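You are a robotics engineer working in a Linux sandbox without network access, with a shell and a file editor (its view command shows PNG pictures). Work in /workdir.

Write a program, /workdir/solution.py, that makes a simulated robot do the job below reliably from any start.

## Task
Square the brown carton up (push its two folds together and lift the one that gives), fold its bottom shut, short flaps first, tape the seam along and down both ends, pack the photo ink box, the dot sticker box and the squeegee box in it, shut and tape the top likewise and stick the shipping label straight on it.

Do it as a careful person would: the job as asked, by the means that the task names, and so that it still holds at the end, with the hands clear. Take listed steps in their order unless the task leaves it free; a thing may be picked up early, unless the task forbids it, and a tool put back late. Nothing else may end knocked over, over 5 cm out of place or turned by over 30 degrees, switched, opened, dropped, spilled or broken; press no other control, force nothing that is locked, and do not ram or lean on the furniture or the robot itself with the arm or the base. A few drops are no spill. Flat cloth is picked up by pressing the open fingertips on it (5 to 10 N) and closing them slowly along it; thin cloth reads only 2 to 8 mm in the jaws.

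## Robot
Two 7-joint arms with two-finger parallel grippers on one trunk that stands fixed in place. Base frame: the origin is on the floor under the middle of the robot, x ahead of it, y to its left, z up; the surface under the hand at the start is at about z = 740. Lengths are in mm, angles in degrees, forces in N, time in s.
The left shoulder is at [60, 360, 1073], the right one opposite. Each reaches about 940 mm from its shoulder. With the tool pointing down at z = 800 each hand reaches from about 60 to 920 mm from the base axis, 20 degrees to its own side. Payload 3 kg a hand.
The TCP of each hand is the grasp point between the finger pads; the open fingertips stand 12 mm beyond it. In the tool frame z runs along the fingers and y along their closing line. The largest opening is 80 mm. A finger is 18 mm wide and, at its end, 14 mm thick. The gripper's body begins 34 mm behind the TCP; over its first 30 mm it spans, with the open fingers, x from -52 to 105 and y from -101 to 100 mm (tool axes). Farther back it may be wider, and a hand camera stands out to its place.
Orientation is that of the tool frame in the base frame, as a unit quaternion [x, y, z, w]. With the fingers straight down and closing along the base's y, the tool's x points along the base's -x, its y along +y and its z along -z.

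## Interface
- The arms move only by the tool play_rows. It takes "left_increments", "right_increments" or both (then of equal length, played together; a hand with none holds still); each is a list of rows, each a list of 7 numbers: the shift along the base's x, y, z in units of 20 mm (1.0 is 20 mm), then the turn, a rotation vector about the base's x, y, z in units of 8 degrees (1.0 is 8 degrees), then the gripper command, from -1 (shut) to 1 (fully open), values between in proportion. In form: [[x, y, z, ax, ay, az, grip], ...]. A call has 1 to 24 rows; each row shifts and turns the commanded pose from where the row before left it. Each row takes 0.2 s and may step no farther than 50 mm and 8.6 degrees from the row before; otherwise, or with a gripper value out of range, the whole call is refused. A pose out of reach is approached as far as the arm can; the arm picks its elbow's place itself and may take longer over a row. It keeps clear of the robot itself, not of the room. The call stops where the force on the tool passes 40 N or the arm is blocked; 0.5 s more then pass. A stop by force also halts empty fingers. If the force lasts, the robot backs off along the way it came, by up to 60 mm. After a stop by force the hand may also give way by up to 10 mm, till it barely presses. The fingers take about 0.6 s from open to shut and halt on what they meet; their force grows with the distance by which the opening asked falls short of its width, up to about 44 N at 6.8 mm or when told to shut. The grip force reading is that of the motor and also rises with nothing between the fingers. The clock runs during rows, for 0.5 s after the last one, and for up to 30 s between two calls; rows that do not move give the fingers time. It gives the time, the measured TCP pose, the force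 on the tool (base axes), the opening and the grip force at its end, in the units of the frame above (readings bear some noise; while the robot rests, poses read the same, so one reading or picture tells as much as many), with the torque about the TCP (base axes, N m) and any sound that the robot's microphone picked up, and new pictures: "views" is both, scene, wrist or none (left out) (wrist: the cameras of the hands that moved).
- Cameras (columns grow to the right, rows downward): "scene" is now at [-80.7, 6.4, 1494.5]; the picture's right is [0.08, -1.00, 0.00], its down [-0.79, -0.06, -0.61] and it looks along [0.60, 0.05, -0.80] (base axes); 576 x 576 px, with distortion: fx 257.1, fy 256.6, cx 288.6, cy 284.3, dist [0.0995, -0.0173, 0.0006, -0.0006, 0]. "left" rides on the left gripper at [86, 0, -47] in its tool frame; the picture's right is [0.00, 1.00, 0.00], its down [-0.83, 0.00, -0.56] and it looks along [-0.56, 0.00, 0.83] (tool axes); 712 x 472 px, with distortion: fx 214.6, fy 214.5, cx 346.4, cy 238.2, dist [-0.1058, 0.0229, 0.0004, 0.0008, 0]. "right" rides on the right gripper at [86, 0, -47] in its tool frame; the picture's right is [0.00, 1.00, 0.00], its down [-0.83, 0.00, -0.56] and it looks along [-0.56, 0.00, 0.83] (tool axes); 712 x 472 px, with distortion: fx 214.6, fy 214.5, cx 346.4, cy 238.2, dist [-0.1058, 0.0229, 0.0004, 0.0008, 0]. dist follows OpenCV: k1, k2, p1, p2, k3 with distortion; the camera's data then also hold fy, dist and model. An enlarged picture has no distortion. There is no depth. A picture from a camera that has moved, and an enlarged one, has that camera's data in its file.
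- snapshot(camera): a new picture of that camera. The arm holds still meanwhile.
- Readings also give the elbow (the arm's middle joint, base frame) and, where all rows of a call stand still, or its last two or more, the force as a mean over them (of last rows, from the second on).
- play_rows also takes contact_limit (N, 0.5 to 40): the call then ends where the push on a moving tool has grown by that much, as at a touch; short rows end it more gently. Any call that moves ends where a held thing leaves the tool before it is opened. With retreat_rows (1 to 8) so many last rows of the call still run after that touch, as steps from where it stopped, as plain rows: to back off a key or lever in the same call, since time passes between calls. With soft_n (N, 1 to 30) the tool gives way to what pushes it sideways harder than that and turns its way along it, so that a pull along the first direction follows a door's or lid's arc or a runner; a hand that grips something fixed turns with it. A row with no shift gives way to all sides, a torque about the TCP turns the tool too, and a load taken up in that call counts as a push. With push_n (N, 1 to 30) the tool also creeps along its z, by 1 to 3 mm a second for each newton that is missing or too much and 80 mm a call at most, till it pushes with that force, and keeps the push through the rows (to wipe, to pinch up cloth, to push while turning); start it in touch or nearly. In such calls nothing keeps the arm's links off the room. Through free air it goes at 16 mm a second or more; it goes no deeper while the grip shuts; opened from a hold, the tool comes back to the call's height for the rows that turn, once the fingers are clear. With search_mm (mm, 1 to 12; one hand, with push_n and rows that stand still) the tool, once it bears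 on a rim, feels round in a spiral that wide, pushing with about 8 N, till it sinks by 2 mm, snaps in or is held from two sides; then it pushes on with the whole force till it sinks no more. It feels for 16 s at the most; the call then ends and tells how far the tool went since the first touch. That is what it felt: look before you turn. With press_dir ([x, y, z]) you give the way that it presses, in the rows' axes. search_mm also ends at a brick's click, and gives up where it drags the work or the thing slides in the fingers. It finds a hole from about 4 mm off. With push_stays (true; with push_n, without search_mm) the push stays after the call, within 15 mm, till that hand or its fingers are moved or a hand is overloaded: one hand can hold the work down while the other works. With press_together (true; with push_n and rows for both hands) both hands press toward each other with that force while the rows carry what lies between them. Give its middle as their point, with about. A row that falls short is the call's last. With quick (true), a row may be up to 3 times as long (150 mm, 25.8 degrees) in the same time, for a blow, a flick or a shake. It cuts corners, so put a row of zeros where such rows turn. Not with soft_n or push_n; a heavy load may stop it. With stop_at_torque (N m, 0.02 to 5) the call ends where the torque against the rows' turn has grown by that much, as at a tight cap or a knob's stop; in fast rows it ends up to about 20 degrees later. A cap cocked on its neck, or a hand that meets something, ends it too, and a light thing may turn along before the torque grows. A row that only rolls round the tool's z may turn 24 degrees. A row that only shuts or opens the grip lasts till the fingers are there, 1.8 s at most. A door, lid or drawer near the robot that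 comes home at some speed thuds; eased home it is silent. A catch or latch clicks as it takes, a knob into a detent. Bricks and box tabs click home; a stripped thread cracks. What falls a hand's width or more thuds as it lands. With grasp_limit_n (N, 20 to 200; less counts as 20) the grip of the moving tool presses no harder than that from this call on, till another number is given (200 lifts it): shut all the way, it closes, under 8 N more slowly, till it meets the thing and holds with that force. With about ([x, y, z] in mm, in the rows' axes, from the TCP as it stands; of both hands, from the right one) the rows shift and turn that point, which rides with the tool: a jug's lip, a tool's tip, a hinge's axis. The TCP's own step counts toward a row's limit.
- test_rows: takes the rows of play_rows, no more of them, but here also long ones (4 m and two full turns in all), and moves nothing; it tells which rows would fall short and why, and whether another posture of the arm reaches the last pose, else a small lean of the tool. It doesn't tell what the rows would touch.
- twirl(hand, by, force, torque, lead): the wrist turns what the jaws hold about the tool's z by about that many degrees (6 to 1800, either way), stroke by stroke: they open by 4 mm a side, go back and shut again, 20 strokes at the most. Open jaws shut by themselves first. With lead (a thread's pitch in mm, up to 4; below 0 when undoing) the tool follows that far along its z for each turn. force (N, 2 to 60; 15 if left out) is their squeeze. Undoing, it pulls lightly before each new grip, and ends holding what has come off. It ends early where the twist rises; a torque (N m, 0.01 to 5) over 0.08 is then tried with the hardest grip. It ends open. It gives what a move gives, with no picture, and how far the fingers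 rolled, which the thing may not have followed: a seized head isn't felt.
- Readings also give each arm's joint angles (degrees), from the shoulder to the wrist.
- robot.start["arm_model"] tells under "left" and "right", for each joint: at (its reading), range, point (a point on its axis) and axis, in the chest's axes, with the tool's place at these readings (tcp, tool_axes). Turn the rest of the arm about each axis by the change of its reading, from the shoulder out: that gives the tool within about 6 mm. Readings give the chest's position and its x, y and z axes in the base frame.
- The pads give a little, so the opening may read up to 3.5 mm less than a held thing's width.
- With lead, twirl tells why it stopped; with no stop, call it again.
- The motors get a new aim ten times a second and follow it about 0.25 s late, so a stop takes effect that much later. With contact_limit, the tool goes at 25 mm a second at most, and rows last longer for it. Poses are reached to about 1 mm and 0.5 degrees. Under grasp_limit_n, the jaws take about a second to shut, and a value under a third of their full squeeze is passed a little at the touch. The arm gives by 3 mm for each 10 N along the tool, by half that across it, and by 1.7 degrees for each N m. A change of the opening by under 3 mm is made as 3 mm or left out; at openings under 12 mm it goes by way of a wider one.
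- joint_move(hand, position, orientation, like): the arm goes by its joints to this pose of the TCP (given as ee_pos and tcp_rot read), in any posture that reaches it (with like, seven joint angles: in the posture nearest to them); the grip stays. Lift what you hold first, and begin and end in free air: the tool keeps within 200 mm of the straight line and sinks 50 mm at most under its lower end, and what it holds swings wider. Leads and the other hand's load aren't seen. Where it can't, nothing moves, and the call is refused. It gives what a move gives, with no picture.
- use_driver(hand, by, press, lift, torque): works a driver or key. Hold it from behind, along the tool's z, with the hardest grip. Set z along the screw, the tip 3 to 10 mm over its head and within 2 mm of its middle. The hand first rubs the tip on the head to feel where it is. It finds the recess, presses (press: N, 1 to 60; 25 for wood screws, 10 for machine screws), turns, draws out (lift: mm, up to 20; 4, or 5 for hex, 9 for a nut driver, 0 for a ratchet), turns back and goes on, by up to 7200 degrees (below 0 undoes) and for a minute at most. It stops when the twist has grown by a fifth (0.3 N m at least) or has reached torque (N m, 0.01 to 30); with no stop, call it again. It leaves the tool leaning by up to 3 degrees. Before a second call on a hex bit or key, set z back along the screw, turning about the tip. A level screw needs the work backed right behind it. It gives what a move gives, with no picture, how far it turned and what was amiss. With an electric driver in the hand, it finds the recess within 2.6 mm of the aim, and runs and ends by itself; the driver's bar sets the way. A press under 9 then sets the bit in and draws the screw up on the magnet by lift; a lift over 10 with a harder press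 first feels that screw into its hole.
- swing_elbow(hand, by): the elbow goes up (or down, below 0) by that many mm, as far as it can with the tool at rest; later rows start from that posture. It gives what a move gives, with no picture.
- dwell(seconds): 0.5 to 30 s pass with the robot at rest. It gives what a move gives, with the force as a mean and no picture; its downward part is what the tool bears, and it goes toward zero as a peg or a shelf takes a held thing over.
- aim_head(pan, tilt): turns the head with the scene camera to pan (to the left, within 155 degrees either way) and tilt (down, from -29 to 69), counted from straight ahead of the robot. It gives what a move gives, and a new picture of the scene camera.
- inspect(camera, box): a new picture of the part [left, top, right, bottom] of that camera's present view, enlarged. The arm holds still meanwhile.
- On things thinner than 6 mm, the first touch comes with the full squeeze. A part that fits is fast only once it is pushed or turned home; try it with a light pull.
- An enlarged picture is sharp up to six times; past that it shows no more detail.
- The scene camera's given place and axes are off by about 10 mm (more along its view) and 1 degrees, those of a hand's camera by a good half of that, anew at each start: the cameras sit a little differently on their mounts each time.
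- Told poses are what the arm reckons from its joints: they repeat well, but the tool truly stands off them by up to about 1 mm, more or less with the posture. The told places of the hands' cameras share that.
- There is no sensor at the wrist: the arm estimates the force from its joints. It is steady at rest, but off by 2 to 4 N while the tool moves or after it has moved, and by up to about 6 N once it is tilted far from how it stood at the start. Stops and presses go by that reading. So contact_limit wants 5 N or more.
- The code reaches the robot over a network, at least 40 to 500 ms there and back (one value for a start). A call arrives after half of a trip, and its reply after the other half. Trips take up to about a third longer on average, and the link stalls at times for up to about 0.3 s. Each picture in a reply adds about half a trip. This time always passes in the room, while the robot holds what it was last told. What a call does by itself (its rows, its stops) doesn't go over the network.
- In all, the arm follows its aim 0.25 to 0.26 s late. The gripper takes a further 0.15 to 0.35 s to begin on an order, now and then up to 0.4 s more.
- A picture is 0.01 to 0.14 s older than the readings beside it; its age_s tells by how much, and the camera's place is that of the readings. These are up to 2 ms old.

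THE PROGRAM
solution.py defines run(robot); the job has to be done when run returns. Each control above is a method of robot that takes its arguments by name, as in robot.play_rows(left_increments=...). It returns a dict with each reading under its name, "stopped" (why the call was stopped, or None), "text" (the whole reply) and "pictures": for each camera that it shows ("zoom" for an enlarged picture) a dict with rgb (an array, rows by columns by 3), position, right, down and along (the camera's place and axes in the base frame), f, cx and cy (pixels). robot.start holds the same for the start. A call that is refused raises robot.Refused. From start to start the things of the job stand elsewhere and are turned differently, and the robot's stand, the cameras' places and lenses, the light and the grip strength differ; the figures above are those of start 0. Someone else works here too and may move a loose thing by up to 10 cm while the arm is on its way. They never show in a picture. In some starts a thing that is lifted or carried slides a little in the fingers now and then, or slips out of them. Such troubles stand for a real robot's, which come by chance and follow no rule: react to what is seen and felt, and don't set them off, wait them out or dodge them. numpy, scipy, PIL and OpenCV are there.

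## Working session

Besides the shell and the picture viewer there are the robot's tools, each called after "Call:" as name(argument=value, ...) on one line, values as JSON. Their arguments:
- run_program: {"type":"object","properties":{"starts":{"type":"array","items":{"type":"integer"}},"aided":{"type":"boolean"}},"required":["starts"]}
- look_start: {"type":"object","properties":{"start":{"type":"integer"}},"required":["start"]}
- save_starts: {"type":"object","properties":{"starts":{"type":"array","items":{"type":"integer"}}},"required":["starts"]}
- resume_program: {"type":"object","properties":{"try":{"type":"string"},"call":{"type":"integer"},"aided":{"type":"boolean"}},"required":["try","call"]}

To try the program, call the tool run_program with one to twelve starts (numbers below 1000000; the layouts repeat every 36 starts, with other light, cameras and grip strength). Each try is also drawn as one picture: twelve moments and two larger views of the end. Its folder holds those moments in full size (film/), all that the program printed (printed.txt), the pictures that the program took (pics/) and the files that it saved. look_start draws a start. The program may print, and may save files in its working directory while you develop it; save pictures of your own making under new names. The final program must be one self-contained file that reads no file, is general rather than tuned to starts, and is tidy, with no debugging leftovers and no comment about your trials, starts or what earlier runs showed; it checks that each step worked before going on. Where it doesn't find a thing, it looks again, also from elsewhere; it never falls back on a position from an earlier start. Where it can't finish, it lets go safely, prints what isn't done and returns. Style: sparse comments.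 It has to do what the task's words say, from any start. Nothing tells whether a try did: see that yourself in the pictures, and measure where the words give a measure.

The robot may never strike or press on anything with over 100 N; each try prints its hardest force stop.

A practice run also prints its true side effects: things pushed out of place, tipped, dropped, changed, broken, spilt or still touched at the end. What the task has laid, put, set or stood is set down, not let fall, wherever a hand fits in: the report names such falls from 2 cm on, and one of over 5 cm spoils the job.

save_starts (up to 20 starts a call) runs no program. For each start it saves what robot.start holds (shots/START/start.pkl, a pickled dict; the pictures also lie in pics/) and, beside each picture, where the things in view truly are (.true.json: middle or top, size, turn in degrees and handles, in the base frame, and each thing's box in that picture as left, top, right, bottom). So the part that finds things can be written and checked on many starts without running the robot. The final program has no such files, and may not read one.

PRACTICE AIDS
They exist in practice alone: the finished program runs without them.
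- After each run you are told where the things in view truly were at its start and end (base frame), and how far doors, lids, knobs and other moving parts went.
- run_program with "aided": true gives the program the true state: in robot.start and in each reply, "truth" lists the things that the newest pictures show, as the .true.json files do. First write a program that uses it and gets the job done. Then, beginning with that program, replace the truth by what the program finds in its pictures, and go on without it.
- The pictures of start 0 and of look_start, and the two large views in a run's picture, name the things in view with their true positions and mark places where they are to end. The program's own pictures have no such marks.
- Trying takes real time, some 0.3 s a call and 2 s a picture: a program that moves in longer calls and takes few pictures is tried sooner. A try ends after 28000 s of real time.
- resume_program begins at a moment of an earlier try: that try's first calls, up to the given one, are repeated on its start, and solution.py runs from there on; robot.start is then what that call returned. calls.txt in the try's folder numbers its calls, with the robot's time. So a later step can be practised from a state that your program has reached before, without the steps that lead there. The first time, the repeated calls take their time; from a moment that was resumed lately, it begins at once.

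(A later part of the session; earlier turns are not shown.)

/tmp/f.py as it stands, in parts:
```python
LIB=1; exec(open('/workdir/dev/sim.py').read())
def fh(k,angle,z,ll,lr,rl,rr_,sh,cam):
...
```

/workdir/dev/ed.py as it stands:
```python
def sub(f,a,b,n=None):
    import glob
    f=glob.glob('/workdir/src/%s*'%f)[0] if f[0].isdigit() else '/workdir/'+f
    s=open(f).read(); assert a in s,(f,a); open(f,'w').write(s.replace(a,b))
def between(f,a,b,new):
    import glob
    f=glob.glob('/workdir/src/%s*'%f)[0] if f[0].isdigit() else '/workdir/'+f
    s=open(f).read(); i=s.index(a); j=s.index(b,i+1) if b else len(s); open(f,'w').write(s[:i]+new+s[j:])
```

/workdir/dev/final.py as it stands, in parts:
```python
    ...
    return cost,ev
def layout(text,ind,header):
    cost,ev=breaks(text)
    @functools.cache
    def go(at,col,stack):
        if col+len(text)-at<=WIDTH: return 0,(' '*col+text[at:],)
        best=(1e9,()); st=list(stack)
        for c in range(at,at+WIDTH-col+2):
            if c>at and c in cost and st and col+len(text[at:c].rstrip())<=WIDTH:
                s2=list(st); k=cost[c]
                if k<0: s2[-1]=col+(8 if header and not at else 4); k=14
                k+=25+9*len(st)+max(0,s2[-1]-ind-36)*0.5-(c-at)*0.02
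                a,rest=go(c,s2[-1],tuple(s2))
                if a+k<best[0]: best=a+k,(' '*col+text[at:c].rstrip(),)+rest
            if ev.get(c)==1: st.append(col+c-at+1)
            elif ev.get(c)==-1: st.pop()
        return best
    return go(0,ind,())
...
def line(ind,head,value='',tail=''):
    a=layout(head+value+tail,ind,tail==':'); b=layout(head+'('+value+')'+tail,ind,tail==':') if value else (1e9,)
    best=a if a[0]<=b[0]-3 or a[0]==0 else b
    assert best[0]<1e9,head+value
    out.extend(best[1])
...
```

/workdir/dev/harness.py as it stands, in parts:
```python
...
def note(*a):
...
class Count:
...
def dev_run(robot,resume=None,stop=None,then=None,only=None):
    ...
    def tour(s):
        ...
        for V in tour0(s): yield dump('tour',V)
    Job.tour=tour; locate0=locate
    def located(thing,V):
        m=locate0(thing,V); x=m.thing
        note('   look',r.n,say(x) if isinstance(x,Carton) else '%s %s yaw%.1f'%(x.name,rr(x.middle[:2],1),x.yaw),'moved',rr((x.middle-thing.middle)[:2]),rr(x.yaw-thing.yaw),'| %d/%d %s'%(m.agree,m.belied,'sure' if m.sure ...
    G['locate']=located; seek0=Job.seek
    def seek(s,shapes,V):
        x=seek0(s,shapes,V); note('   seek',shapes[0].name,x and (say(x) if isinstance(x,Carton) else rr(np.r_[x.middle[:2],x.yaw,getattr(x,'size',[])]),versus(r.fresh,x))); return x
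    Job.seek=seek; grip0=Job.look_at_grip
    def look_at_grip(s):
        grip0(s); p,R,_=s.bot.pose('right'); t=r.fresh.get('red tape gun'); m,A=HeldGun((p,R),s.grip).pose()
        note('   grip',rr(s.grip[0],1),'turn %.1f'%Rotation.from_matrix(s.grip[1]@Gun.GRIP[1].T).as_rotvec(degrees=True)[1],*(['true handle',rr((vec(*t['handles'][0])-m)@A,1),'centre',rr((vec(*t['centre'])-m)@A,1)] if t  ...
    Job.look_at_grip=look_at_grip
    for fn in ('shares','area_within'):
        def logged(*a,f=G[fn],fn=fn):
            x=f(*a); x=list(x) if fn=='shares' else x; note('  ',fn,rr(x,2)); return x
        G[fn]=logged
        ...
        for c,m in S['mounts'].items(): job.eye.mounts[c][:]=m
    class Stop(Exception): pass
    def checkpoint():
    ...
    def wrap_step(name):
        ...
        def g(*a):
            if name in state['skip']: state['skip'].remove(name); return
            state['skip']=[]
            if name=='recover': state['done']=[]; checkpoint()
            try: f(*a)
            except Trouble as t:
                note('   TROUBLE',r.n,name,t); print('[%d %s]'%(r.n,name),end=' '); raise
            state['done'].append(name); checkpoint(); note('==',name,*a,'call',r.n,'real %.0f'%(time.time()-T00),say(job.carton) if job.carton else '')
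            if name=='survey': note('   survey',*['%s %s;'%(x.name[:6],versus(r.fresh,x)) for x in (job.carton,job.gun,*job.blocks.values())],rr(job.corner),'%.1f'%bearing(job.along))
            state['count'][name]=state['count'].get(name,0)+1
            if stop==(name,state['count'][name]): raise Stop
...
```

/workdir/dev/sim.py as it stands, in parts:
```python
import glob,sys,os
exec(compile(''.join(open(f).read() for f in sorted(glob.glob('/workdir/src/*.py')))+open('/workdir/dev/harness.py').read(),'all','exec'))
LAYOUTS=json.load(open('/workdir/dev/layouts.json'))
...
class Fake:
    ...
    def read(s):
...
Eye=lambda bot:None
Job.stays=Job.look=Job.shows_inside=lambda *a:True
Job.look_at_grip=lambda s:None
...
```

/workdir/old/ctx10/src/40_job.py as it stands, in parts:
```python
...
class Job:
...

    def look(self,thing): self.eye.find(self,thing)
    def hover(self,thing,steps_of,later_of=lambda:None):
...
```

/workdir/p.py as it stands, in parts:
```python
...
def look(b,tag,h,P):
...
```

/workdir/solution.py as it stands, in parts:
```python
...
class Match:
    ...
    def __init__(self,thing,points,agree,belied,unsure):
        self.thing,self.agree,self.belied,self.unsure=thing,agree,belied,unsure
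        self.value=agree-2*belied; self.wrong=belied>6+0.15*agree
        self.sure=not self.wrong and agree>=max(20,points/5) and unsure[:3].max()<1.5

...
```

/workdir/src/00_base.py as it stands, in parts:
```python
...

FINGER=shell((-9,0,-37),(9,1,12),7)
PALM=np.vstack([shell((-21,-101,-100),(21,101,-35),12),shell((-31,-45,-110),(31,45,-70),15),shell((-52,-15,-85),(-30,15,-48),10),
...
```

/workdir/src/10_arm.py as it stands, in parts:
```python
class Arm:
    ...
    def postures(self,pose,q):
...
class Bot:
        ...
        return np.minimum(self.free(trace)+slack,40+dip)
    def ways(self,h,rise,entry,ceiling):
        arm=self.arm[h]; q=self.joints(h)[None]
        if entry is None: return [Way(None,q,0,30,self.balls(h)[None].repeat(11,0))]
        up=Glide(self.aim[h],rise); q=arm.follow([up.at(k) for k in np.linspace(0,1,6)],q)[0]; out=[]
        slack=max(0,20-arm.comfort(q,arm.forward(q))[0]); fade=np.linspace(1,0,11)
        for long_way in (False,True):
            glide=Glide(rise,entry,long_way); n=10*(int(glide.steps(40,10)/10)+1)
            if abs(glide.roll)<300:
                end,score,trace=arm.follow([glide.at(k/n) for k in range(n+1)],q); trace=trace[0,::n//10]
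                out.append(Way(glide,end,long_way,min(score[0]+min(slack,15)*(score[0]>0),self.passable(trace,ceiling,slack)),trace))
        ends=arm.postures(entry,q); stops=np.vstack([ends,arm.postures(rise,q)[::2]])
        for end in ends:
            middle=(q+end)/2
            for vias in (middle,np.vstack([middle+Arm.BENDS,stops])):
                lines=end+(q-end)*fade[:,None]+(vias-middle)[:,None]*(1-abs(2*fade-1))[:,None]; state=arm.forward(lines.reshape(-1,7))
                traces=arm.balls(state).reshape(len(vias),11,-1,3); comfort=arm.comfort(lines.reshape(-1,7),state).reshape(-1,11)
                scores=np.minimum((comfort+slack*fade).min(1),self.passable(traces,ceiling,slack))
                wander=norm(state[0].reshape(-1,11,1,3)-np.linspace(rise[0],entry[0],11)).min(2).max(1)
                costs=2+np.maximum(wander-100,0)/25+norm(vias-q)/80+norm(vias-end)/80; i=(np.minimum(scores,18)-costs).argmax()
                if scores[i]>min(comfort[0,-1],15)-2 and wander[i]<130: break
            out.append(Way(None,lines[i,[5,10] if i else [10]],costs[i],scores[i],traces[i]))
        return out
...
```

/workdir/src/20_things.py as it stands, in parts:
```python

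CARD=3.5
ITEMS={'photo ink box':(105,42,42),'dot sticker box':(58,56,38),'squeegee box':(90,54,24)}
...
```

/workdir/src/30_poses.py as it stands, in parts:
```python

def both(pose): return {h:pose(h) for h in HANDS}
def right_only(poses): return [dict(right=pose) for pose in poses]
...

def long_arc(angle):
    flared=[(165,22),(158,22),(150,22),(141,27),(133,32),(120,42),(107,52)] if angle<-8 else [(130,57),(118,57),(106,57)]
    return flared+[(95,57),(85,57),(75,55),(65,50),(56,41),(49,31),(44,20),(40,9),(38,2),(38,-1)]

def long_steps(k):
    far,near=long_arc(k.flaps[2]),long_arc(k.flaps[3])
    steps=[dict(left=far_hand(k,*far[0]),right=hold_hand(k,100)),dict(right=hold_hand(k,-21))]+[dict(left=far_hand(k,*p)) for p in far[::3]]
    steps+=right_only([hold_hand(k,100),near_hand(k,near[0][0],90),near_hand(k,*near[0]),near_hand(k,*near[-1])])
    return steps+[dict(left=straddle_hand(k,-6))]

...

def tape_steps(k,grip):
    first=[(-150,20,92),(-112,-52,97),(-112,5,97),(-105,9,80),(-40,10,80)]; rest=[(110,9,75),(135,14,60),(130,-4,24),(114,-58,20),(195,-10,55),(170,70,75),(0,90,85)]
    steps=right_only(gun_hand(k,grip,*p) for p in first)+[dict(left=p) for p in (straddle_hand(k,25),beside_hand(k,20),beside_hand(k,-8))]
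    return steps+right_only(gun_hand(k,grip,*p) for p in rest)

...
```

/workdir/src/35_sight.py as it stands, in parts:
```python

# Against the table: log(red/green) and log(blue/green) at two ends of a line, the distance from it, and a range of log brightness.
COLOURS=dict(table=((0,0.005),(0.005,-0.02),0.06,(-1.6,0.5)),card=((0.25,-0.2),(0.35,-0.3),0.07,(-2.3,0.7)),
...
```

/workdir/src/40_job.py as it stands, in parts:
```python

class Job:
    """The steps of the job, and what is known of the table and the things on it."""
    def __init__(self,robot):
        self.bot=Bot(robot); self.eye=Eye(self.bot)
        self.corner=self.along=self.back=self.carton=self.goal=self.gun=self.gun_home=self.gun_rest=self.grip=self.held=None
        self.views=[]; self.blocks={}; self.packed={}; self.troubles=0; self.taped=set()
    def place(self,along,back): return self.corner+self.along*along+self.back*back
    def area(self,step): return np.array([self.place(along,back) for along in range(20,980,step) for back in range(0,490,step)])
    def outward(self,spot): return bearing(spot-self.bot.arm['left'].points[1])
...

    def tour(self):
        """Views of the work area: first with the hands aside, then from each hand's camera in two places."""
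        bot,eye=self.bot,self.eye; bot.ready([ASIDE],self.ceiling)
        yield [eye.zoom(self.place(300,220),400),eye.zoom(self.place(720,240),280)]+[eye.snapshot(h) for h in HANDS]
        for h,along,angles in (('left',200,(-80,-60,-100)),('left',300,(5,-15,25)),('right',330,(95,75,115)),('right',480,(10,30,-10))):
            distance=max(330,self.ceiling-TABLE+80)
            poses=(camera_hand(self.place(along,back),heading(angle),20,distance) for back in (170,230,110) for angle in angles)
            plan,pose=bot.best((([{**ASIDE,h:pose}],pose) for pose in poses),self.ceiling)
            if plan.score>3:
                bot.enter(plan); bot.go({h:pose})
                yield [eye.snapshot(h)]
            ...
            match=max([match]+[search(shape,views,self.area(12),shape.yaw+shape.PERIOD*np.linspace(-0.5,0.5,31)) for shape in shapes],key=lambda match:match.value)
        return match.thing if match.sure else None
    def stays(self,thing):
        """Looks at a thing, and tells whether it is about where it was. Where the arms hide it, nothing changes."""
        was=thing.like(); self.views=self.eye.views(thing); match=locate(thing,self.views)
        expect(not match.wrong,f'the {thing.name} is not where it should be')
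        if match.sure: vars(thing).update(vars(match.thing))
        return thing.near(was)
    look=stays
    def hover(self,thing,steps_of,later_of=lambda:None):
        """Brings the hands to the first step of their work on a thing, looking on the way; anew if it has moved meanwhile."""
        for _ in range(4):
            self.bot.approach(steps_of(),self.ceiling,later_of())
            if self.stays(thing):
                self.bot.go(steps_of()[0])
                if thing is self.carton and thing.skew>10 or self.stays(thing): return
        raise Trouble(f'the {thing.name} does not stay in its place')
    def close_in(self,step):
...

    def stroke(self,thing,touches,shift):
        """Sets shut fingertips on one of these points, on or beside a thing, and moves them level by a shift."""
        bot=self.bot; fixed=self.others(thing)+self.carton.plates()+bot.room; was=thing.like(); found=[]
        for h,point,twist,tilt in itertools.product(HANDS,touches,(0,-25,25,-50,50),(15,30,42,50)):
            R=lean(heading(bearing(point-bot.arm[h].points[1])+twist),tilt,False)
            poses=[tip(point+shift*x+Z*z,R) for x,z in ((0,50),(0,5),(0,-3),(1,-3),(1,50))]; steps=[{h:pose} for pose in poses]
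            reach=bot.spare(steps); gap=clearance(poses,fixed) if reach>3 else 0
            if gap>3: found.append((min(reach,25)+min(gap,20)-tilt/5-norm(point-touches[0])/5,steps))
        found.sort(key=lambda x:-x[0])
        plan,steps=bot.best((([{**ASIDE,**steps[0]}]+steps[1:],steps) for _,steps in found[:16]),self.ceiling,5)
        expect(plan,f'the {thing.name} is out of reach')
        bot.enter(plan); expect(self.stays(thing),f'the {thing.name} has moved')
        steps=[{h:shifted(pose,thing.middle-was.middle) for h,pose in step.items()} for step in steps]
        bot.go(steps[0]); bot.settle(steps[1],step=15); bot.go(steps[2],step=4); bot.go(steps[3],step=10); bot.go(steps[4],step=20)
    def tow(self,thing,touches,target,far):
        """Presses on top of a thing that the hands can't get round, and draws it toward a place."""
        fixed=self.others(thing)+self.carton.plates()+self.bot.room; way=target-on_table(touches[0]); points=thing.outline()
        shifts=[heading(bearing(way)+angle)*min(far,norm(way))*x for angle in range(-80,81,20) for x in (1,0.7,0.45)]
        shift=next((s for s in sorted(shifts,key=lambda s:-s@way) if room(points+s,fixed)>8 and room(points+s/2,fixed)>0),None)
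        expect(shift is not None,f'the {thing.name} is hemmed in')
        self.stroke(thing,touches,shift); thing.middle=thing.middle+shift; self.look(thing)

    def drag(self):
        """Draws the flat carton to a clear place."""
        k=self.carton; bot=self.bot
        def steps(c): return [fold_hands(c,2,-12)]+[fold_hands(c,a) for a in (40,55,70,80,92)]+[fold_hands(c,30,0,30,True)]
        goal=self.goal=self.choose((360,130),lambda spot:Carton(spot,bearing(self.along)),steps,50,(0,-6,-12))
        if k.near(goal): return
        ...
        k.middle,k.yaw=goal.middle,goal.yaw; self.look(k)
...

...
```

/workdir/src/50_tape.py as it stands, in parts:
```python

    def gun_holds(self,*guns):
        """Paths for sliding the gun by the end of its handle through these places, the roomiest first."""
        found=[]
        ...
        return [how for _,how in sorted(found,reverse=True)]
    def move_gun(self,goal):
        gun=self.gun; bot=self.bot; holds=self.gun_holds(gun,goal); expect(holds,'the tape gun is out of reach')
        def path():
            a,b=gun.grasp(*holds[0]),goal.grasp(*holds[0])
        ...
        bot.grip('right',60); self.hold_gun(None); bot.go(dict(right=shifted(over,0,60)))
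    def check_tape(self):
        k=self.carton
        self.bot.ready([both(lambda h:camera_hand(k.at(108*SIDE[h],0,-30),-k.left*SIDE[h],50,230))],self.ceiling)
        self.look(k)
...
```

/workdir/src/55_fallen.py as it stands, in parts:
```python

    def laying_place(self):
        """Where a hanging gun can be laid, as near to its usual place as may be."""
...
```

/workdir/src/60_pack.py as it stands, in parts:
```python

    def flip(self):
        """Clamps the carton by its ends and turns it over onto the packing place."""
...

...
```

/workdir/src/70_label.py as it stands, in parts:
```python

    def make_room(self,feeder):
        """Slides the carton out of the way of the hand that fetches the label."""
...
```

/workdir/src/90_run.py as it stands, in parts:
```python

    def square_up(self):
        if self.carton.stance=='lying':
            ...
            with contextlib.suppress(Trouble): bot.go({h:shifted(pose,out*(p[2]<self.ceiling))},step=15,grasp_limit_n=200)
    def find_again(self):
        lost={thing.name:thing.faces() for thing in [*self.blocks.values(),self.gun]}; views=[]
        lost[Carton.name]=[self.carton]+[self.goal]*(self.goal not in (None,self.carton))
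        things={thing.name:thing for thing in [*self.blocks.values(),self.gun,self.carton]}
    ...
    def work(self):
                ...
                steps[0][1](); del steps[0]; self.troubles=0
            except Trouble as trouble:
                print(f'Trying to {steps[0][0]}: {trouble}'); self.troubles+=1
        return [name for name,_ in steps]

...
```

```bash
cd /workdir && python3 - <<'E'
exec(open('dev/ed.py').read())
sub('00','FINGER=shell','# --- Arms ---\nFINGER=shell')
sub('20','CARD=3.5','# --- Things ---\nCARD=3.5')
sub('30','def both(pose)','# --- Hand poses; k is the carton ---\ndef both(pose)')
sub('35','# Against the table','# --- Sight ---\n# Against the table')
sub('40','class Job:','# --- The job ---\nclass Job:')
sub('40','self.corner=self.along=self.back=self.carton=self.goal=self.gun=self.gun_home=self.gun_rest=self.grip=self.held=None',
 'self.corner=self.along=self.back=None; self.carton=self.goal=None\n        self.gun=self.gun_home=self.gun_rest=None; self.grip=self.held=None')
sub('40','    def tour(self)','    # --- Looking ---\n    def tour(self)')
sub('40','    def stroke(self','    # --- Nudging things ---\n    def stroke(self')
sub('40','    def drag(self','    # --- Squaring and folding ---\n    def drag(self')
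sub('50','    def gun_holds(self','    # --- Taping ---\n    def gun_holds(self')
sub('55','    def laying_place(self','    # --- A fallen gun ---\n    def laying_place(self')
sub('60','    def flip(self','    # --- Turning and packing ---\n    def flip(self')
sub('70','    def make_room(self','    # --- Labelling ---\n    def make_room(self')
sub('90','    def square_up(self','    # --- The order of the work ---\n    def square_up(self')
sub('40','    def stays(self,thing):','    def look(self,thing):')
sub('40','    look=stays\n','')
for f in ('40','60'): sub(f,'self.stays(','self.look(')
sub('dev/sim.py','Job.stays=Job.look','Job.look')
sub('90','except Trouble as trouble:\n                print','except Exception as trouble:\n                print')
sub('50','"""Paths for sliding the gun by the end of its handle through these places, the roomiest first."""','"""Grasps at the end of the handle that reach the gun in all these places, the best first."""')
sub('50','    def move_gun(self,goal):\n','    def move_gun(self,goal):\n        """Slides the gun along the table by its handle."""\n')
sub('50','    def check_tape(self):\n','    def check_tape(self):\n        """Looks for tape on three stretches of the seam and on both end walls."""\n')
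sub('90','    def find_again(self):\n','    def find_again(self):\n        """Looks round, from more and more places, till everything is accounted for."""\n')
sub('30','def long_arc(angle):\n','def long_arc(angle):\n    """(across, height) of a fingertip that folds a long flap in from this angle."""\n')
sub('30','def tape_steps(k,grip):\n','def tape_steps(k,grip):\n    """An outline of the taping, for picking postures."""\n')
sub('30','def long_steps(k):\n','def long_steps(k):\n    """An outline of the folding of the long flaps, for picking postures."""\n')
sub('10','    def ways(self,h,rise,entry,ceiling):\n','    def ways(self,h,rise,entry,ceiling):\n        """Glides and joint moves from the rise to the entry, one for each posture there."""\n')
sub('dev/harness.py',"            except Trouble as t:\n                note('   TROUBLE',r.n,name,t);","            except Exception as t:\n                if not isinstance(t,Trouble): note('   EXC',traceback.format_exc()); print('EXC',end=' ')\n                note('   TROUBLE',r.n,name,t);")
sub('dev/harness.py',"class Stop(Exception)","class Stop(BaseException)")
E
python3 dev/final.py /tmp/f.py && sed -n '1500,1600p' /tmp/f.py; cat > dev/lint.py <<'E'
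import ast,collections,re
s=open('/tmp/f.py').read(); t=ast.parse(s); words=collections.Counter(re.findall(r'[A-Za-z_]\w*',s))
print('once:',[w for n in ast.walk(t) if isinstance(n,(ast.FunctionDef,ast.ClassDef)) for w in [n.name] if words[w]<2])
for f in ast.walk(t):
    if isinstance(f,ast.FunctionDef):
        st={n.id for n in ast.walk(f) if isinstance(n,ast.Name) and isinstance(n.ctx,ast.Store)}|{a.arg for a in f.args.args}; ld={n.id for n in ast.walk(f) if isinstance(n,ast.Name) and not isinstance(n.ctx,ast.Store)}
        if st-ld-{'_','self'}: print(f.name,st-ld-{'_','self'})
at={n.attr for n in ast.walk(t) if isinstance(n,ast.Attribute) and isinstance(n.ctx,ast.Store)}-{n.attr for n in ast.walk(t) if isinstance(n,ast.Attribute) and isinstance(n.ctx,ast.Load)}; print('attrs',at)
E
python3 dev/lint.py
```

```text
2427 lines 110838 chars
        """Brings the hands to the first step of their work on a thing, looking on the way; anew if it has moved
        meanwhile.
        """
        for _ in range(4):
            self.bot.approach(steps_of(), self.ceiling, later_of())
            if self.look(thing):
                self.bot.go(steps_of()[0])
                if (thing is self.carton and thing.skew > 10) or self.look(thing):
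                    return
        raise Trouble(f'the {thing.name} does not stay in its place')

    def close_in(self, step):
        expect(not self.bot.go(step, step=15, contact_limit=12), 'something is in the way of the fingers')

    # --- Nudging things ---

    def stroke(self, thing, touches, shift):
        """Sets shut fingertips on one of these points, on or beside a thing, and moves them level by a shift."""
        bot = self.bot
        fixed = self.others(thing) + self.carton.plates() + bot.room
        was = thing.like()
        found = []
        for h, point, twist, tilt in itertools.product(HANDS, touches, (0, -25, 25, -50, 50), (15, 30, 42, 50)):
            R = lean(heading(bearing(point - bot.arm[h].points[1]) + twist), tilt, False)
            poses = [tip(point + shift * x + Z * z, R) for x, z in ((0, 50), (0, 5), (0, -3), (1, -3), (1, 50))]
            steps = [{h: pose} for pose in poses]
            reach = bot.spare(steps)
            gap = clearance(poses, fixed) if reach > 3 else 0
            if gap > 3:
                found.append((min(reach, 25) + min(gap, 20) - tilt / 5 - norm(point - touches[0]) / 5, steps))
        found.sort(key=lambda x: -x[0])
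        plan, steps = bot.best((([{**ASIDE, **steps[0]}] + steps[1:], steps) for _, steps in found[:16]), self.ceiling,
                               5)
        expect(plan, f'the {thing.name} is out of reach')
        bot.enter(plan)
        expect(self.look(thing), f'the {thing.name} has moved')
        steps = [{h: shifted(pose, thing.middle - was.middle) for h, pose in step.items()} for step in steps]
        bot.go(steps[0])
        bot.settle(steps[1], step=15)
        bot.go(steps[2], step=4)
        bot.go(steps[3], step=10)
        bot.go(steps[4], step=20)

    def tow(self, thing, touches, target, far):
        """Presses on top of a thing that the hands can't get round, and draws it toward a place."""
        fixed = self.others(thing) + self.carton.plates() + self.bot.room
        way = target - on_table(touches[0])
        points = thing.outline()
        shifts = [heading(bearing(way) + angle) * min(far, norm(way)) * x for angle in range(-80, 81, 20)
                  for x in (1, 0.7, 0.45)]
        shift = next((s for s in sorted(shifts, key=lambda s: -s @ way)
                      if room(points + s, fixed) > 8 and room(points + s / 2, fixed) > 0), None)
        expect(shift is not None, f'the {thing.name} is hemmed in')
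        self.stroke(thing, touches, shift)
        thing.middle = thing.middle + shift
        self.look(thing)

    # --- Squaring and folding ---

    def drag(self):
        """Draws the flat carton to a clear place."""
        k = self.carton
        bot = self.bot

        def steps(c):
            return [fold_hands(c, 2, -12)] + [fold_hands(c, a)
                                              for a in (40, 55, 70, 80, 92)] + [fold_hands(c, 30, 0, 30, True)]

        goal = self.goal = self.choose((360, 130), lambda spot: Carton(spot, bearing(self.along)), steps, 50,
                                       (0, -6, -12))
        if k.near(goal):
            return
        self.hover(k, lambda: [drag_hands(k, 50), drag_hands(k, 20), drag_hands(goal, 20)])
        bot.go(drag_hands(k, 20), step=8)
        bot.go(drag_hands(goal, 20), step=15, swing=3)
        bot.go(drag_hands(goal, 90))
        k.middle, k.yaw = goal.middle, goal.yaw
        self.look(k)
        expect(k.near(goal, 25, 8), 'the flat carton did not come along')

    def open_up(self):
        """Pushes the two folds together and lifts the right one, at first by little so that it gives before the
        whole carton tilts.
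        """
        k = self.carton
        bot = self.bot
        self.goal = k.like(middle=k.middle - k.left * 80, skew=41)
        z = (0, 0.8, -0.6, 1.4)[self.troubles % 4]
        self.hover(k, lambda: [fold_hands(k, 2, -12, 25)] + [fold_hands(k, a) for a in (2, 40, 70, 92)]
                   + [fold_hands(k, 30, 0, 30, True)])
        bot.settle(fold_hands(k, 2, -12, 4), step=10)
        bot.go(fold_hands(k, 2, -4, z), step=4)
        slack = bot.squeeze(k.left)
        bot.go(fold_hands(k, 2, 4, z), step=3)
        lift = [fold_hands(k, a, s, z)
                for a, s in zip((2, 3, 4, 5, 6, 6, 6, 6, 6, 6, 6, 6), (4, 4, 4, 5, 5, 6, 7, 8, 9, 10, 10, 10))]
        lift += [fold_hands(k, a) for a in (7, 8, 9, 10.5, 12, 14, 16, 18, 20, 22.5, 25, 28, 31, 33, 33)]
        bot.play(lift)
        if bot.squeeze(k.left) - slack > 15:
            bot.play(lift[::-1])
            bot.go(fold_hands(k, 2, -12, 1), step=6)
once: []
scan {'score'}
attrs {'unsure'}
```

```bash
cd /workdir && python3 - <<'E'
exec(open('dev/ed.py').read())
sub('35','self.thing,self.agree,self.belied,self.unsure=thing,agree,belied,unsure','self.thing,self.agree,self.belied=thing,agree,belied')
sub('dev/final.py',"def layout(text,ind,header):","def layout(text,ind,header,free=0):")
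sub('dev/final.py',"k+=25+9*len(st)+","k+=25+9*(len(st)-free)+6*(len(text)-c<12)+")
sub('dev/final.py',"layout(head+'('+value+')'+tail,ind,tail==':')","layout(head+'('+value+')'+tail,ind,tail==':',1)")
sub('dev/final.py',"a[0]<=b[0]-3 or a[0]==0","a[0]<=b[0]+9.5*(len(b[1])-1)-3 or a[0]==0")
sub('dev/final.py',"a[0]<=b[0]+9.5*(len(b[1])-1)-3","a[0]<=b[0]+9.5")
E
python3 dev/final.py && grep -n -A2 'def steps(c)' solution.py | head -12; tail -50 solution.py; python3 -m py_compile solution.py
```

```text
2427 lines 110840 chars
1564:        def steps(c):
1565-            return [fold_hands(c, 2, -12)] + [fold_hands(c, a)
1566-                                              for a in (40, 55, 70, 80, 92)] + [fold_hands(c, 30, 0, 30, True)]
--
2227:        def steps(c):
2228-            return [clamp_hands(c.middle + Z * 70, c.yaw, 180, -46, -30),
2229-                    dict(left=lay_hand(c, 1, 39, 12), right=dab_hand(c, -42, 0))]
                found = self.seek(shapes, views)
                if found:
                    vars(things[name]).update(vars(found))
                    del lost[name]
            if not lost:
                return
        for name in set(lost) & set(ITEMS):
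            if self.shows_inside(name, views):
                del lost[name], self.blocks[name]
                self.packed[name] = 0
        expect(not lost, 'not in view: ' + ', '.join(lost))

    def recover(self):
        self.let_go()
        if self.carton:
            self.find_again()
        if self.gun_rest:
            self.restore_gun()

    def steps(self):
        steps = [('find the things', self.survey), ('square the carton up', self.square_up),
                 ('shut and tape the bottom', self.shut), ('turn the carton over', self.turn_over)]
        steps += [(f'pack the {name}', functools.partial(self.fill, name)) for name in ITEMS]
        return steps + [('shut and tape the top', self.shut), ('stick the label on', self.label),
                        ('put the tape gun back', self.return_gun)]

    def work(self):
        """Takes the steps in turn, each a few times if need be, and returns those that are left undone."""
        steps = self.steps()
        while steps and self.troubles < 5:
            try:
                if self.troubles:
                    self.recover()
                steps[0][1]()
                del steps[0]
                self.troubles = 0
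            except Exception as trouble:
                print(f'Trying to {steps[0][0]}: {trouble}')
                self.troubles += 1
        return [name for name, _ in steps]


def run(robot):
    job = Job(robot)
    undone = job.work()
    if undone:
        job.let_go()
    with contextlib.suppress(Trouble):
        job.bot.ready([ASIDE], job.ceiling)
    print('Not done: ' + '; '.join(undone) if undone else 'The carton is packed, taped and labelled.')
```

```bash
cd /workdir && sed -i 's/a\[0\]<=b\[0\]+9.5/a[0]<=b[0]+3/' dev/final.py && python3 dev/final.py && grep -n -A2 'def steps(c)' solution.py | head -4; python3 -m py_compile solution.py && grep -c '= (.*[-+]$\|^ *[-+] ' solution.py; sed -n '1,45p' solution.py
```

```text
2428 lines 110756 chars
1565:        def steps(c):
1566-            return ([fold_hands(c, 2, -12)] + [fold_hands(c, a) for a in (40, 55, 70, 80, 92)]
1567-                    + [fold_hands(c, 30, 0, 30, True)])
--
17
"""Squares up a flat carton, tapes its bottom, packs it, tapes its top and labels it.

Things are found by fitting their outlines to the pictures, and all moves are laid out in their frames. A pose is
(place, axes, opening) in the base frame, and a step is a dict of poses by hand. Units are mm, degrees and N.
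"""

import contextlib
import copy
import functools
import itertools

import cv2
import numpy as np
from scipy.spatial.transform import Rotation

TABLE = 740.0
HANDS = 'left', 'right'
OTHER = {'left': 'right', 'right': 'left'}
SIDE = {'left': 1, 'right': -1}
Z = np.array([0.0, 0.0, 1.0])


class Trouble(Exception):
    """A step did not go as planned."""


def expect(condition, otherwise):
    if not condition:
        raise Trouble(otherwise)


# --- Geometry ---

def vec(*values):
    return np.array(values, float)


def norm(v, axis=-1):
    return np.linalg.norm(v, axis=axis)


def unit(v):
    return np.asarray(v, float) / norm(v)
```

Call:
run_program(starts=[291,292,293,294,295,297,298,299,300,301,303,304], aided=false)

```text
start 291: the program ran to its end; ended at 826 s after 538 calls; force stops 0; side effects: none; picture: runs/084_start291/film.png
truly, at the start (base frame, mm): brown carton middle [618.0, -17.0, 742.0], turned -68.0 degrees; photo ink box middle [508.0, 138.0, 761.0], turned -166.0 degrees; brown carton inside top [577.0, -34.0, 818.0], turned -68.0 degrees; dot sticker box middle [474.0, 251.0, 759.0], turned -147.0 degrees; squeegee box middle [850.0, 36.0, 752.0], turned -173.0 degrees; shipping label middle [591.0, 281.0, 815.0], turned -30.0 degrees; label feeder middle [604.0, 304.0, 777.0], turned -30.0 degrees; brown carton back bottom flap middle [593.0, -189.0, 751.0], turned to 0.0 degrees (shut 90.0, open 0.0); brown carton back wall middle [675.0, -156.0, 751.0], turned to 178.0 degrees (shut 90.0, open 0.0); brown carton front bottom flap middle [536.0, -51.0, 742.0], turned to 0.0 degrees (shut 90.0, open 0.0); brown carton left bottom flap middle [528.0, -21.0, 748.0], turned to 0.0 degrees (shut 90.0,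 open 0.0); brown carton left wall middle [607.0, 11.0, 748.0], turned to 2.0 degrees (shut 90.0, open 0.0); brown carton back top flap middle [757.0, -122.0, 751.0], turned to 0.0 degrees (shut 90.0, open 0.0); brown carton front top flap middle [700.0, 17.0, 742.0], turned to 0.0 degrees (shut 90.0, open 0.0); brown carton left top flap middle [685.0, 43.0, 748.0], turned to 0.0 degrees (shut 90.0, open 0.0)
truly, at the end (base frame, mm): brown carton middle [658.0, 7.0, 792.0], turned -54.0 degrees; shipping label middle [571.0, -62.0, 845.0], turned -144.0 degrees; door lever middle [644.0, 731.0, 1021.0], turned to -0.0 degrees (shut 0.0, open 40.0); label feeder middle [604.0, 304.0, 777.0], turned -29.0 degrees
truly, parts that move: brown carton back bottom flap turns from 90 (shut) to 0 (open) degrees: 0 at the start, -1.8 to 90.3 on the way, 90 at the end; brown carton back wall turns from 90 (shut) to 0 (open) degrees: 178 at the start, 46.8 to 178 on the way, 92.6 at the end; brown carton front bottom flap turns from 90 (shut) to 0 (open) degrees: 0 at the start, -3 to 90.3 on the way, 90 at the end; brown carton left bottom flap turns from 90 (shut) to 0 (open) degrees: 0 at the start, -2.7 to 122.6 on the way, 89.7 at the end; brown carton left wall turns from 90 (shut) to 0 (open) degrees: 2 at the start, 2 to 133.2 on the way, 87.4 at the end; brown carton back top flap turns from 90 (shut) to 0 (open) degrees: 0 at the start, -117.4 to 90.3 on the way, 90.2 at the end; brown carton front top flap turns from 90 (shut) to 0 (open) degrees: 0 at the start, -123 to 90.3 on the way, 90.2 at the end; brown carton left top flap turns from 90 (shut) to 0 (open) degrees: 0 at the start, -122 to 126.4 on the way, 89.9 at the end
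The carton is packed, taped and labelled.

start 292: the program ran to its end; ended at 766 s after 510 calls; force stops 0; side effects: none; picture: runs/084_start292/film.png
truly, at the start (base frame, mm): brown carton middle [587.0, -132.0, 742.0], turned -54.0 degrees; photo ink box middle [363.0, -42.0, 761.0], turned -38.0 degrees; brown carton inside top [551.0, -158.0, 819.0], turned -54.0 degrees; dot sticker box middle [506.0, 60.0, 759.0], turned 25.0 degrees; squeegee box middle [764.0, 16.0, 752.0], turned 126.0 degrees; shipping label middle [583.0, 117.0, 815.0], turned -45.0 degrees; brown carton back bottom flap middle [603.0, -306.0, 751.0], turned to 0.0 degrees (shut 90.0, open 0.0); brown carton back wall middle [675.0, -254.0, 751.0], turned to 178.0 degrees (shut 90.0, open 0.0); label feeder middle [602.0, 135.0, 777.0], turned -45.0 degrees; brown carton front bottom flap middle [515.0, -184.0, 742.0], turned to -0.0 degrees (shut 90.0, open 0.0); brown carton back top flap middle [747.0, -202.0, 751.0], turned to 0.0 degrees (shut 90.0, open 0.0); brown carton left bottom flap middle [501.0, -158.0, 748.0], turned to 0.0 degrees (shut 90.0, open 0.0); brown carton left wall middle [570.0, -108.0, 748.0], turned to 2.0 degrees (shut 90.0, open 0.0); brown carton front top flap middle [659.0, -80.0, 742.0], turned to -0.0 degrees (shut 90.0, open 0.0); brown carton left top flap middle [639.0, -58.0, 748.0], turned to 0.0 degrees (shut 90.0, open 0.0); red tape gun middle [910.0, -374.0, 769.0], turned 50.0 degrees
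truly, at the end (base frame, mm): brown carton middle [668.0, -139.0, 792.0], turned -62.0 degrees; shipping label middle [571.0, -195.0, 845.0], turned -153.0 degrees; door lever middle [644.0, 589.0, 1021.0], turned to -0.0 degrees (shut 0.0, open 40.0); brown carton right top flap middle [631.0, -239.0, 839.0], turned to 89.9 degrees (shut 90.0, open 0.0); brown carton back top flap middle [568.0, -198.0, 843.0], turned to 90.2 degrees (shut 90.0, open 0.0); brown carton right wall middle [650.0, -272.0, 792.0], turned to 87.4 degrees (shut 90.0, open 0.0); brown carton back wall middle [534.0, -215.0, 792.0], turned to 92.6 degrees (shut 90.0, open 0.0); door middle [440.0, 793.0, 999.0], turned to 0.0 degrees (shut 0.0, open 100.0)
truly, parts that move: brown carton back bottom flap turns from 90 (shut) to 0 (open) degrees: 0 at the start, -1.8 to 90.3 on the way, 90 at the end; brown carton back wall turns from 90 (shut) to 0 (open) degrees: 178 at the start, 46.6 to 178 on the way, 92.6 at the end; brown carton front bottom flap turns from 90 (shut) to 0 (open) degrees: -0 at the start, -2.7 to 90.3 on the way, 90 at the end; brown carton back top flap turns from 90 (shut) to 0 (open) degrees: 0 at the start, -116.2 to 90.3 on the way, 90.2 at the end; brown carton left bottom flap turns from 90 (shut) to 0 (open) degrees: 0 at the start, -4.1 to 124.3 on the way, 89.7 at the end; brown carton left wall turns from 90 (shut) to 0 (open) degrees: 2 at the start, 2 to 133.4 on the way, 87.4 at the end; brown carton front top flap turns from 90 (shut) to 0 (open) degrees: -0 at the start, -123.1 to 90.3 on the way, 90.2 at the end; brown carton left top flap turns from 90 (shut) to 0 (open) degrees: 0 at the start, -120.9 to 126.2 on the way, 89.9 at the end
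The carton is packed, taped and labelled.

start 293: the program ran to its end; ended at 788 s after 526 calls; force stops 0; side effects: none; picture: runs/084_start293/film.png
truly, at the start (base frame, mm): brown carton middle [563.0, -90.0, 742.0], turned -42.0 degrees; photo ink box middle [356.0, -49.0, 761.0], turned 55.0 degrees; brown carton inside top [533.0, -124.0, 818.0], turned -42.0 degrees; dot sticker box middle [460.0, 61.0, 759.0], turned -20.0 degrees; squeegee box middle [743.0, -20.0, 752.0], turned -47.0 degrees; shipping label middle [567.0, 115.0, 815.0], turned -36.0 degrees; brown carton left bottom flap middle [484.0, -133.0, 748.0], turned to 0.0 degrees (shut 90.0, open 0.0); brown carton front bottom flap middle [504.0, -156.0, 742.0], turned to 0.0 degrees (shut 90.0, open 0.0); brown carton back bottom flap middle [615.0, -257.0, 751.0], turned to 0.0 degrees (shut 90.0, open 0.0); label feeder middle [583.0, 136.0, 777.0], turned -36.0 degrees; brown carton left wall middle [541.0, -70.0, 748.0], turned to 2.0 degrees (shut 90.0, open 0.0); brown carton back wall middle [674.0, -191.0, 751.0], turned to 178.0 degrees (shut 90.0, open 0.0); brown carton left top flap middle [598.0, -7.0, 748.0], turned to 0.0 degrees (shut 90.0, open 0.0); brown carton front top flap middle [623.0, -25.0, 742.0], turned to 0.0 degrees (shut 90.0, open 0.0); brown carton back top flap middle [734.0, -125.0, 751.0], turned to 0.0 degrees (shut 90.0, open 0.0); carton leaflet middle [908.0, 34.0, 873.0], turned -41.0 degrees
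truly, at the end (base frame, mm): brown carton middle [635.0, -181.0, 792.0], turned -67.0 degrees; shipping label middle [532.0, -229.0, 845.0], turned -157.0 degrees; door lever middle [609.0, 554.0, 1021.0], turned to -0.0 degrees (shut 0.0, open 40.0); brown carton right top flap middle [591.0, -278.0, 839.0], turned to 89.9 degrees (shut 90.0, open 0.0); brown carton right wall middle [607.0, -312.0, 792.0], turned to 87.4 degrees (shut 90.0, open 0.0); brown carton back top flap middle [531.0, -232.0, 843.0], turned to 90.2 degrees (shut 90.0, open 0.0); brown carton back wall middle [496.0, -247.0, 792.0], turned to 92.6 degrees (shut 90.0, open 0.0); door middle [404.0, 758.0, 999.0], turned to 0.0 degrees (shut 0.0, open 100.0); brown carton front top flap middle [600.0, -196.0, 843.0], turned to 90.2 degrees (shut 90.0, open 0.0); brown carton left top flap middle [540.0, -150.0, 839.0], turned to 89.9 degrees (shut 90.0, open 0.0)
truly, parts that move: brown carton left bottom flap turns from 90 (shut) to 0 (open) degrees: 0 at the start, -3.7 to 125.9 on the way, 89.7 at the end; brown carton front bottom flap turns from 90 (shut) to 0 (open) degrees: 0 at the start, -3.2 to 90.3 on the way, 90 at the end; brown carton back bottom flap turns from 90 (shut) to 0 (open) degrees: 0 at the start, -1.9 to 90.3 on the way, 90 at the end; brown carton left wall turns from 90 (shut) to 0 (open) degrees: 2 at the start, 2 to 133 on the way, 87.4 at the end; brown carton back wall turns from 90 (shut) to 0 (open) degrees: 178 at the start, 47 to 178 on the way, 92.6 at the end; brown carton left top flap turns from 90 (shut) to 0 (open) degrees: 0 at the start, -121.8 to 127.5 on the way, 89.9 at the end; brown carton front top flap turns from 90 (shut) to 0 (open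) degrees: 0 at the start, -120.1 to 90.3 on the way, 90.2 at the end; brown carton back top flap turns from 90 (shut) to 0 (open) degrees: 0 at the start, -116.6 to 90.3 on the way, 90.2 at the end
The carton is packed, taped and labelled.

start 294: the program ran to its end; ended at 1019 s after 559 calls; force stops 0; side effects: none; picture: runs/084_start294/film.png
truly, at the start (base frame, mm): brown carton middle [604.0, -95.0, 742.0], turned -44.0 degrees; photo ink box middle [432.0, 16.0, 761.0], turned 93.0 degrees; brown carton inside top [573.0, -127.0, 819.0], turned -44.0 degrees; dot sticker box middle [552.0, 124.0, 759.0], turned 172.0 degrees; squeegee box middle [866.0, 18.0, 752.0], turned -105.0 degrees; shipping label middle [649.0, 204.0, 815.0], turned -60.0 degrees; label feeder middle [671.0, 217.0, 777.0], turned -60.0 degrees; brown carton back bottom flap middle [650.0, -263.0, 751.0], turned to 0.0 degrees (shut 90.0, open 0.0); brown carton left top flap middle [642.0, -13.0, 748.0], turned to 0.0 degrees (shut 90.0, open 0.0); brown carton front bottom flap middle [542.0, -159.0, 742.0], turned to -0.0 degrees (shut 90.0, open 0.0); brown carton front top flap middle [666.0, -31.0, 742.0], turned to -0.0 degrees (shut 90.0, open 0.0); brown carton left bottom flap middle [523.0, -135.0, 748.0], turned to 0.0 degrees (shut 90.0, open 0.0); brown carton back wall middle [712.0, -200.0, 751.0], turned to 178.0 degrees (shut 90.0, open 0.0); brown carton left wall middle [583.0, -74.0, 748.0], turned to 2.0 degrees (shut 90.0, open 0.0); light switch rocker middle [978.0, 342.0, 1193.0], turned to 7.0 degrees (shut -7.0, open 7.0); carton leaflet middle [1016.0, 128.0, 873.0], turned -47.0 degrees
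truly, at the end (base frame, mm): brown carton middle [729.0, -63.0, 792.0], turned -54.0 degrees; shipping label middle [642.0, -133.0, 845.0], turned -143.0 degrees; door lever middle [715.0, 660.0, 1021.0], turned to -0.0 degrees (shut 0.0, open 40.0)
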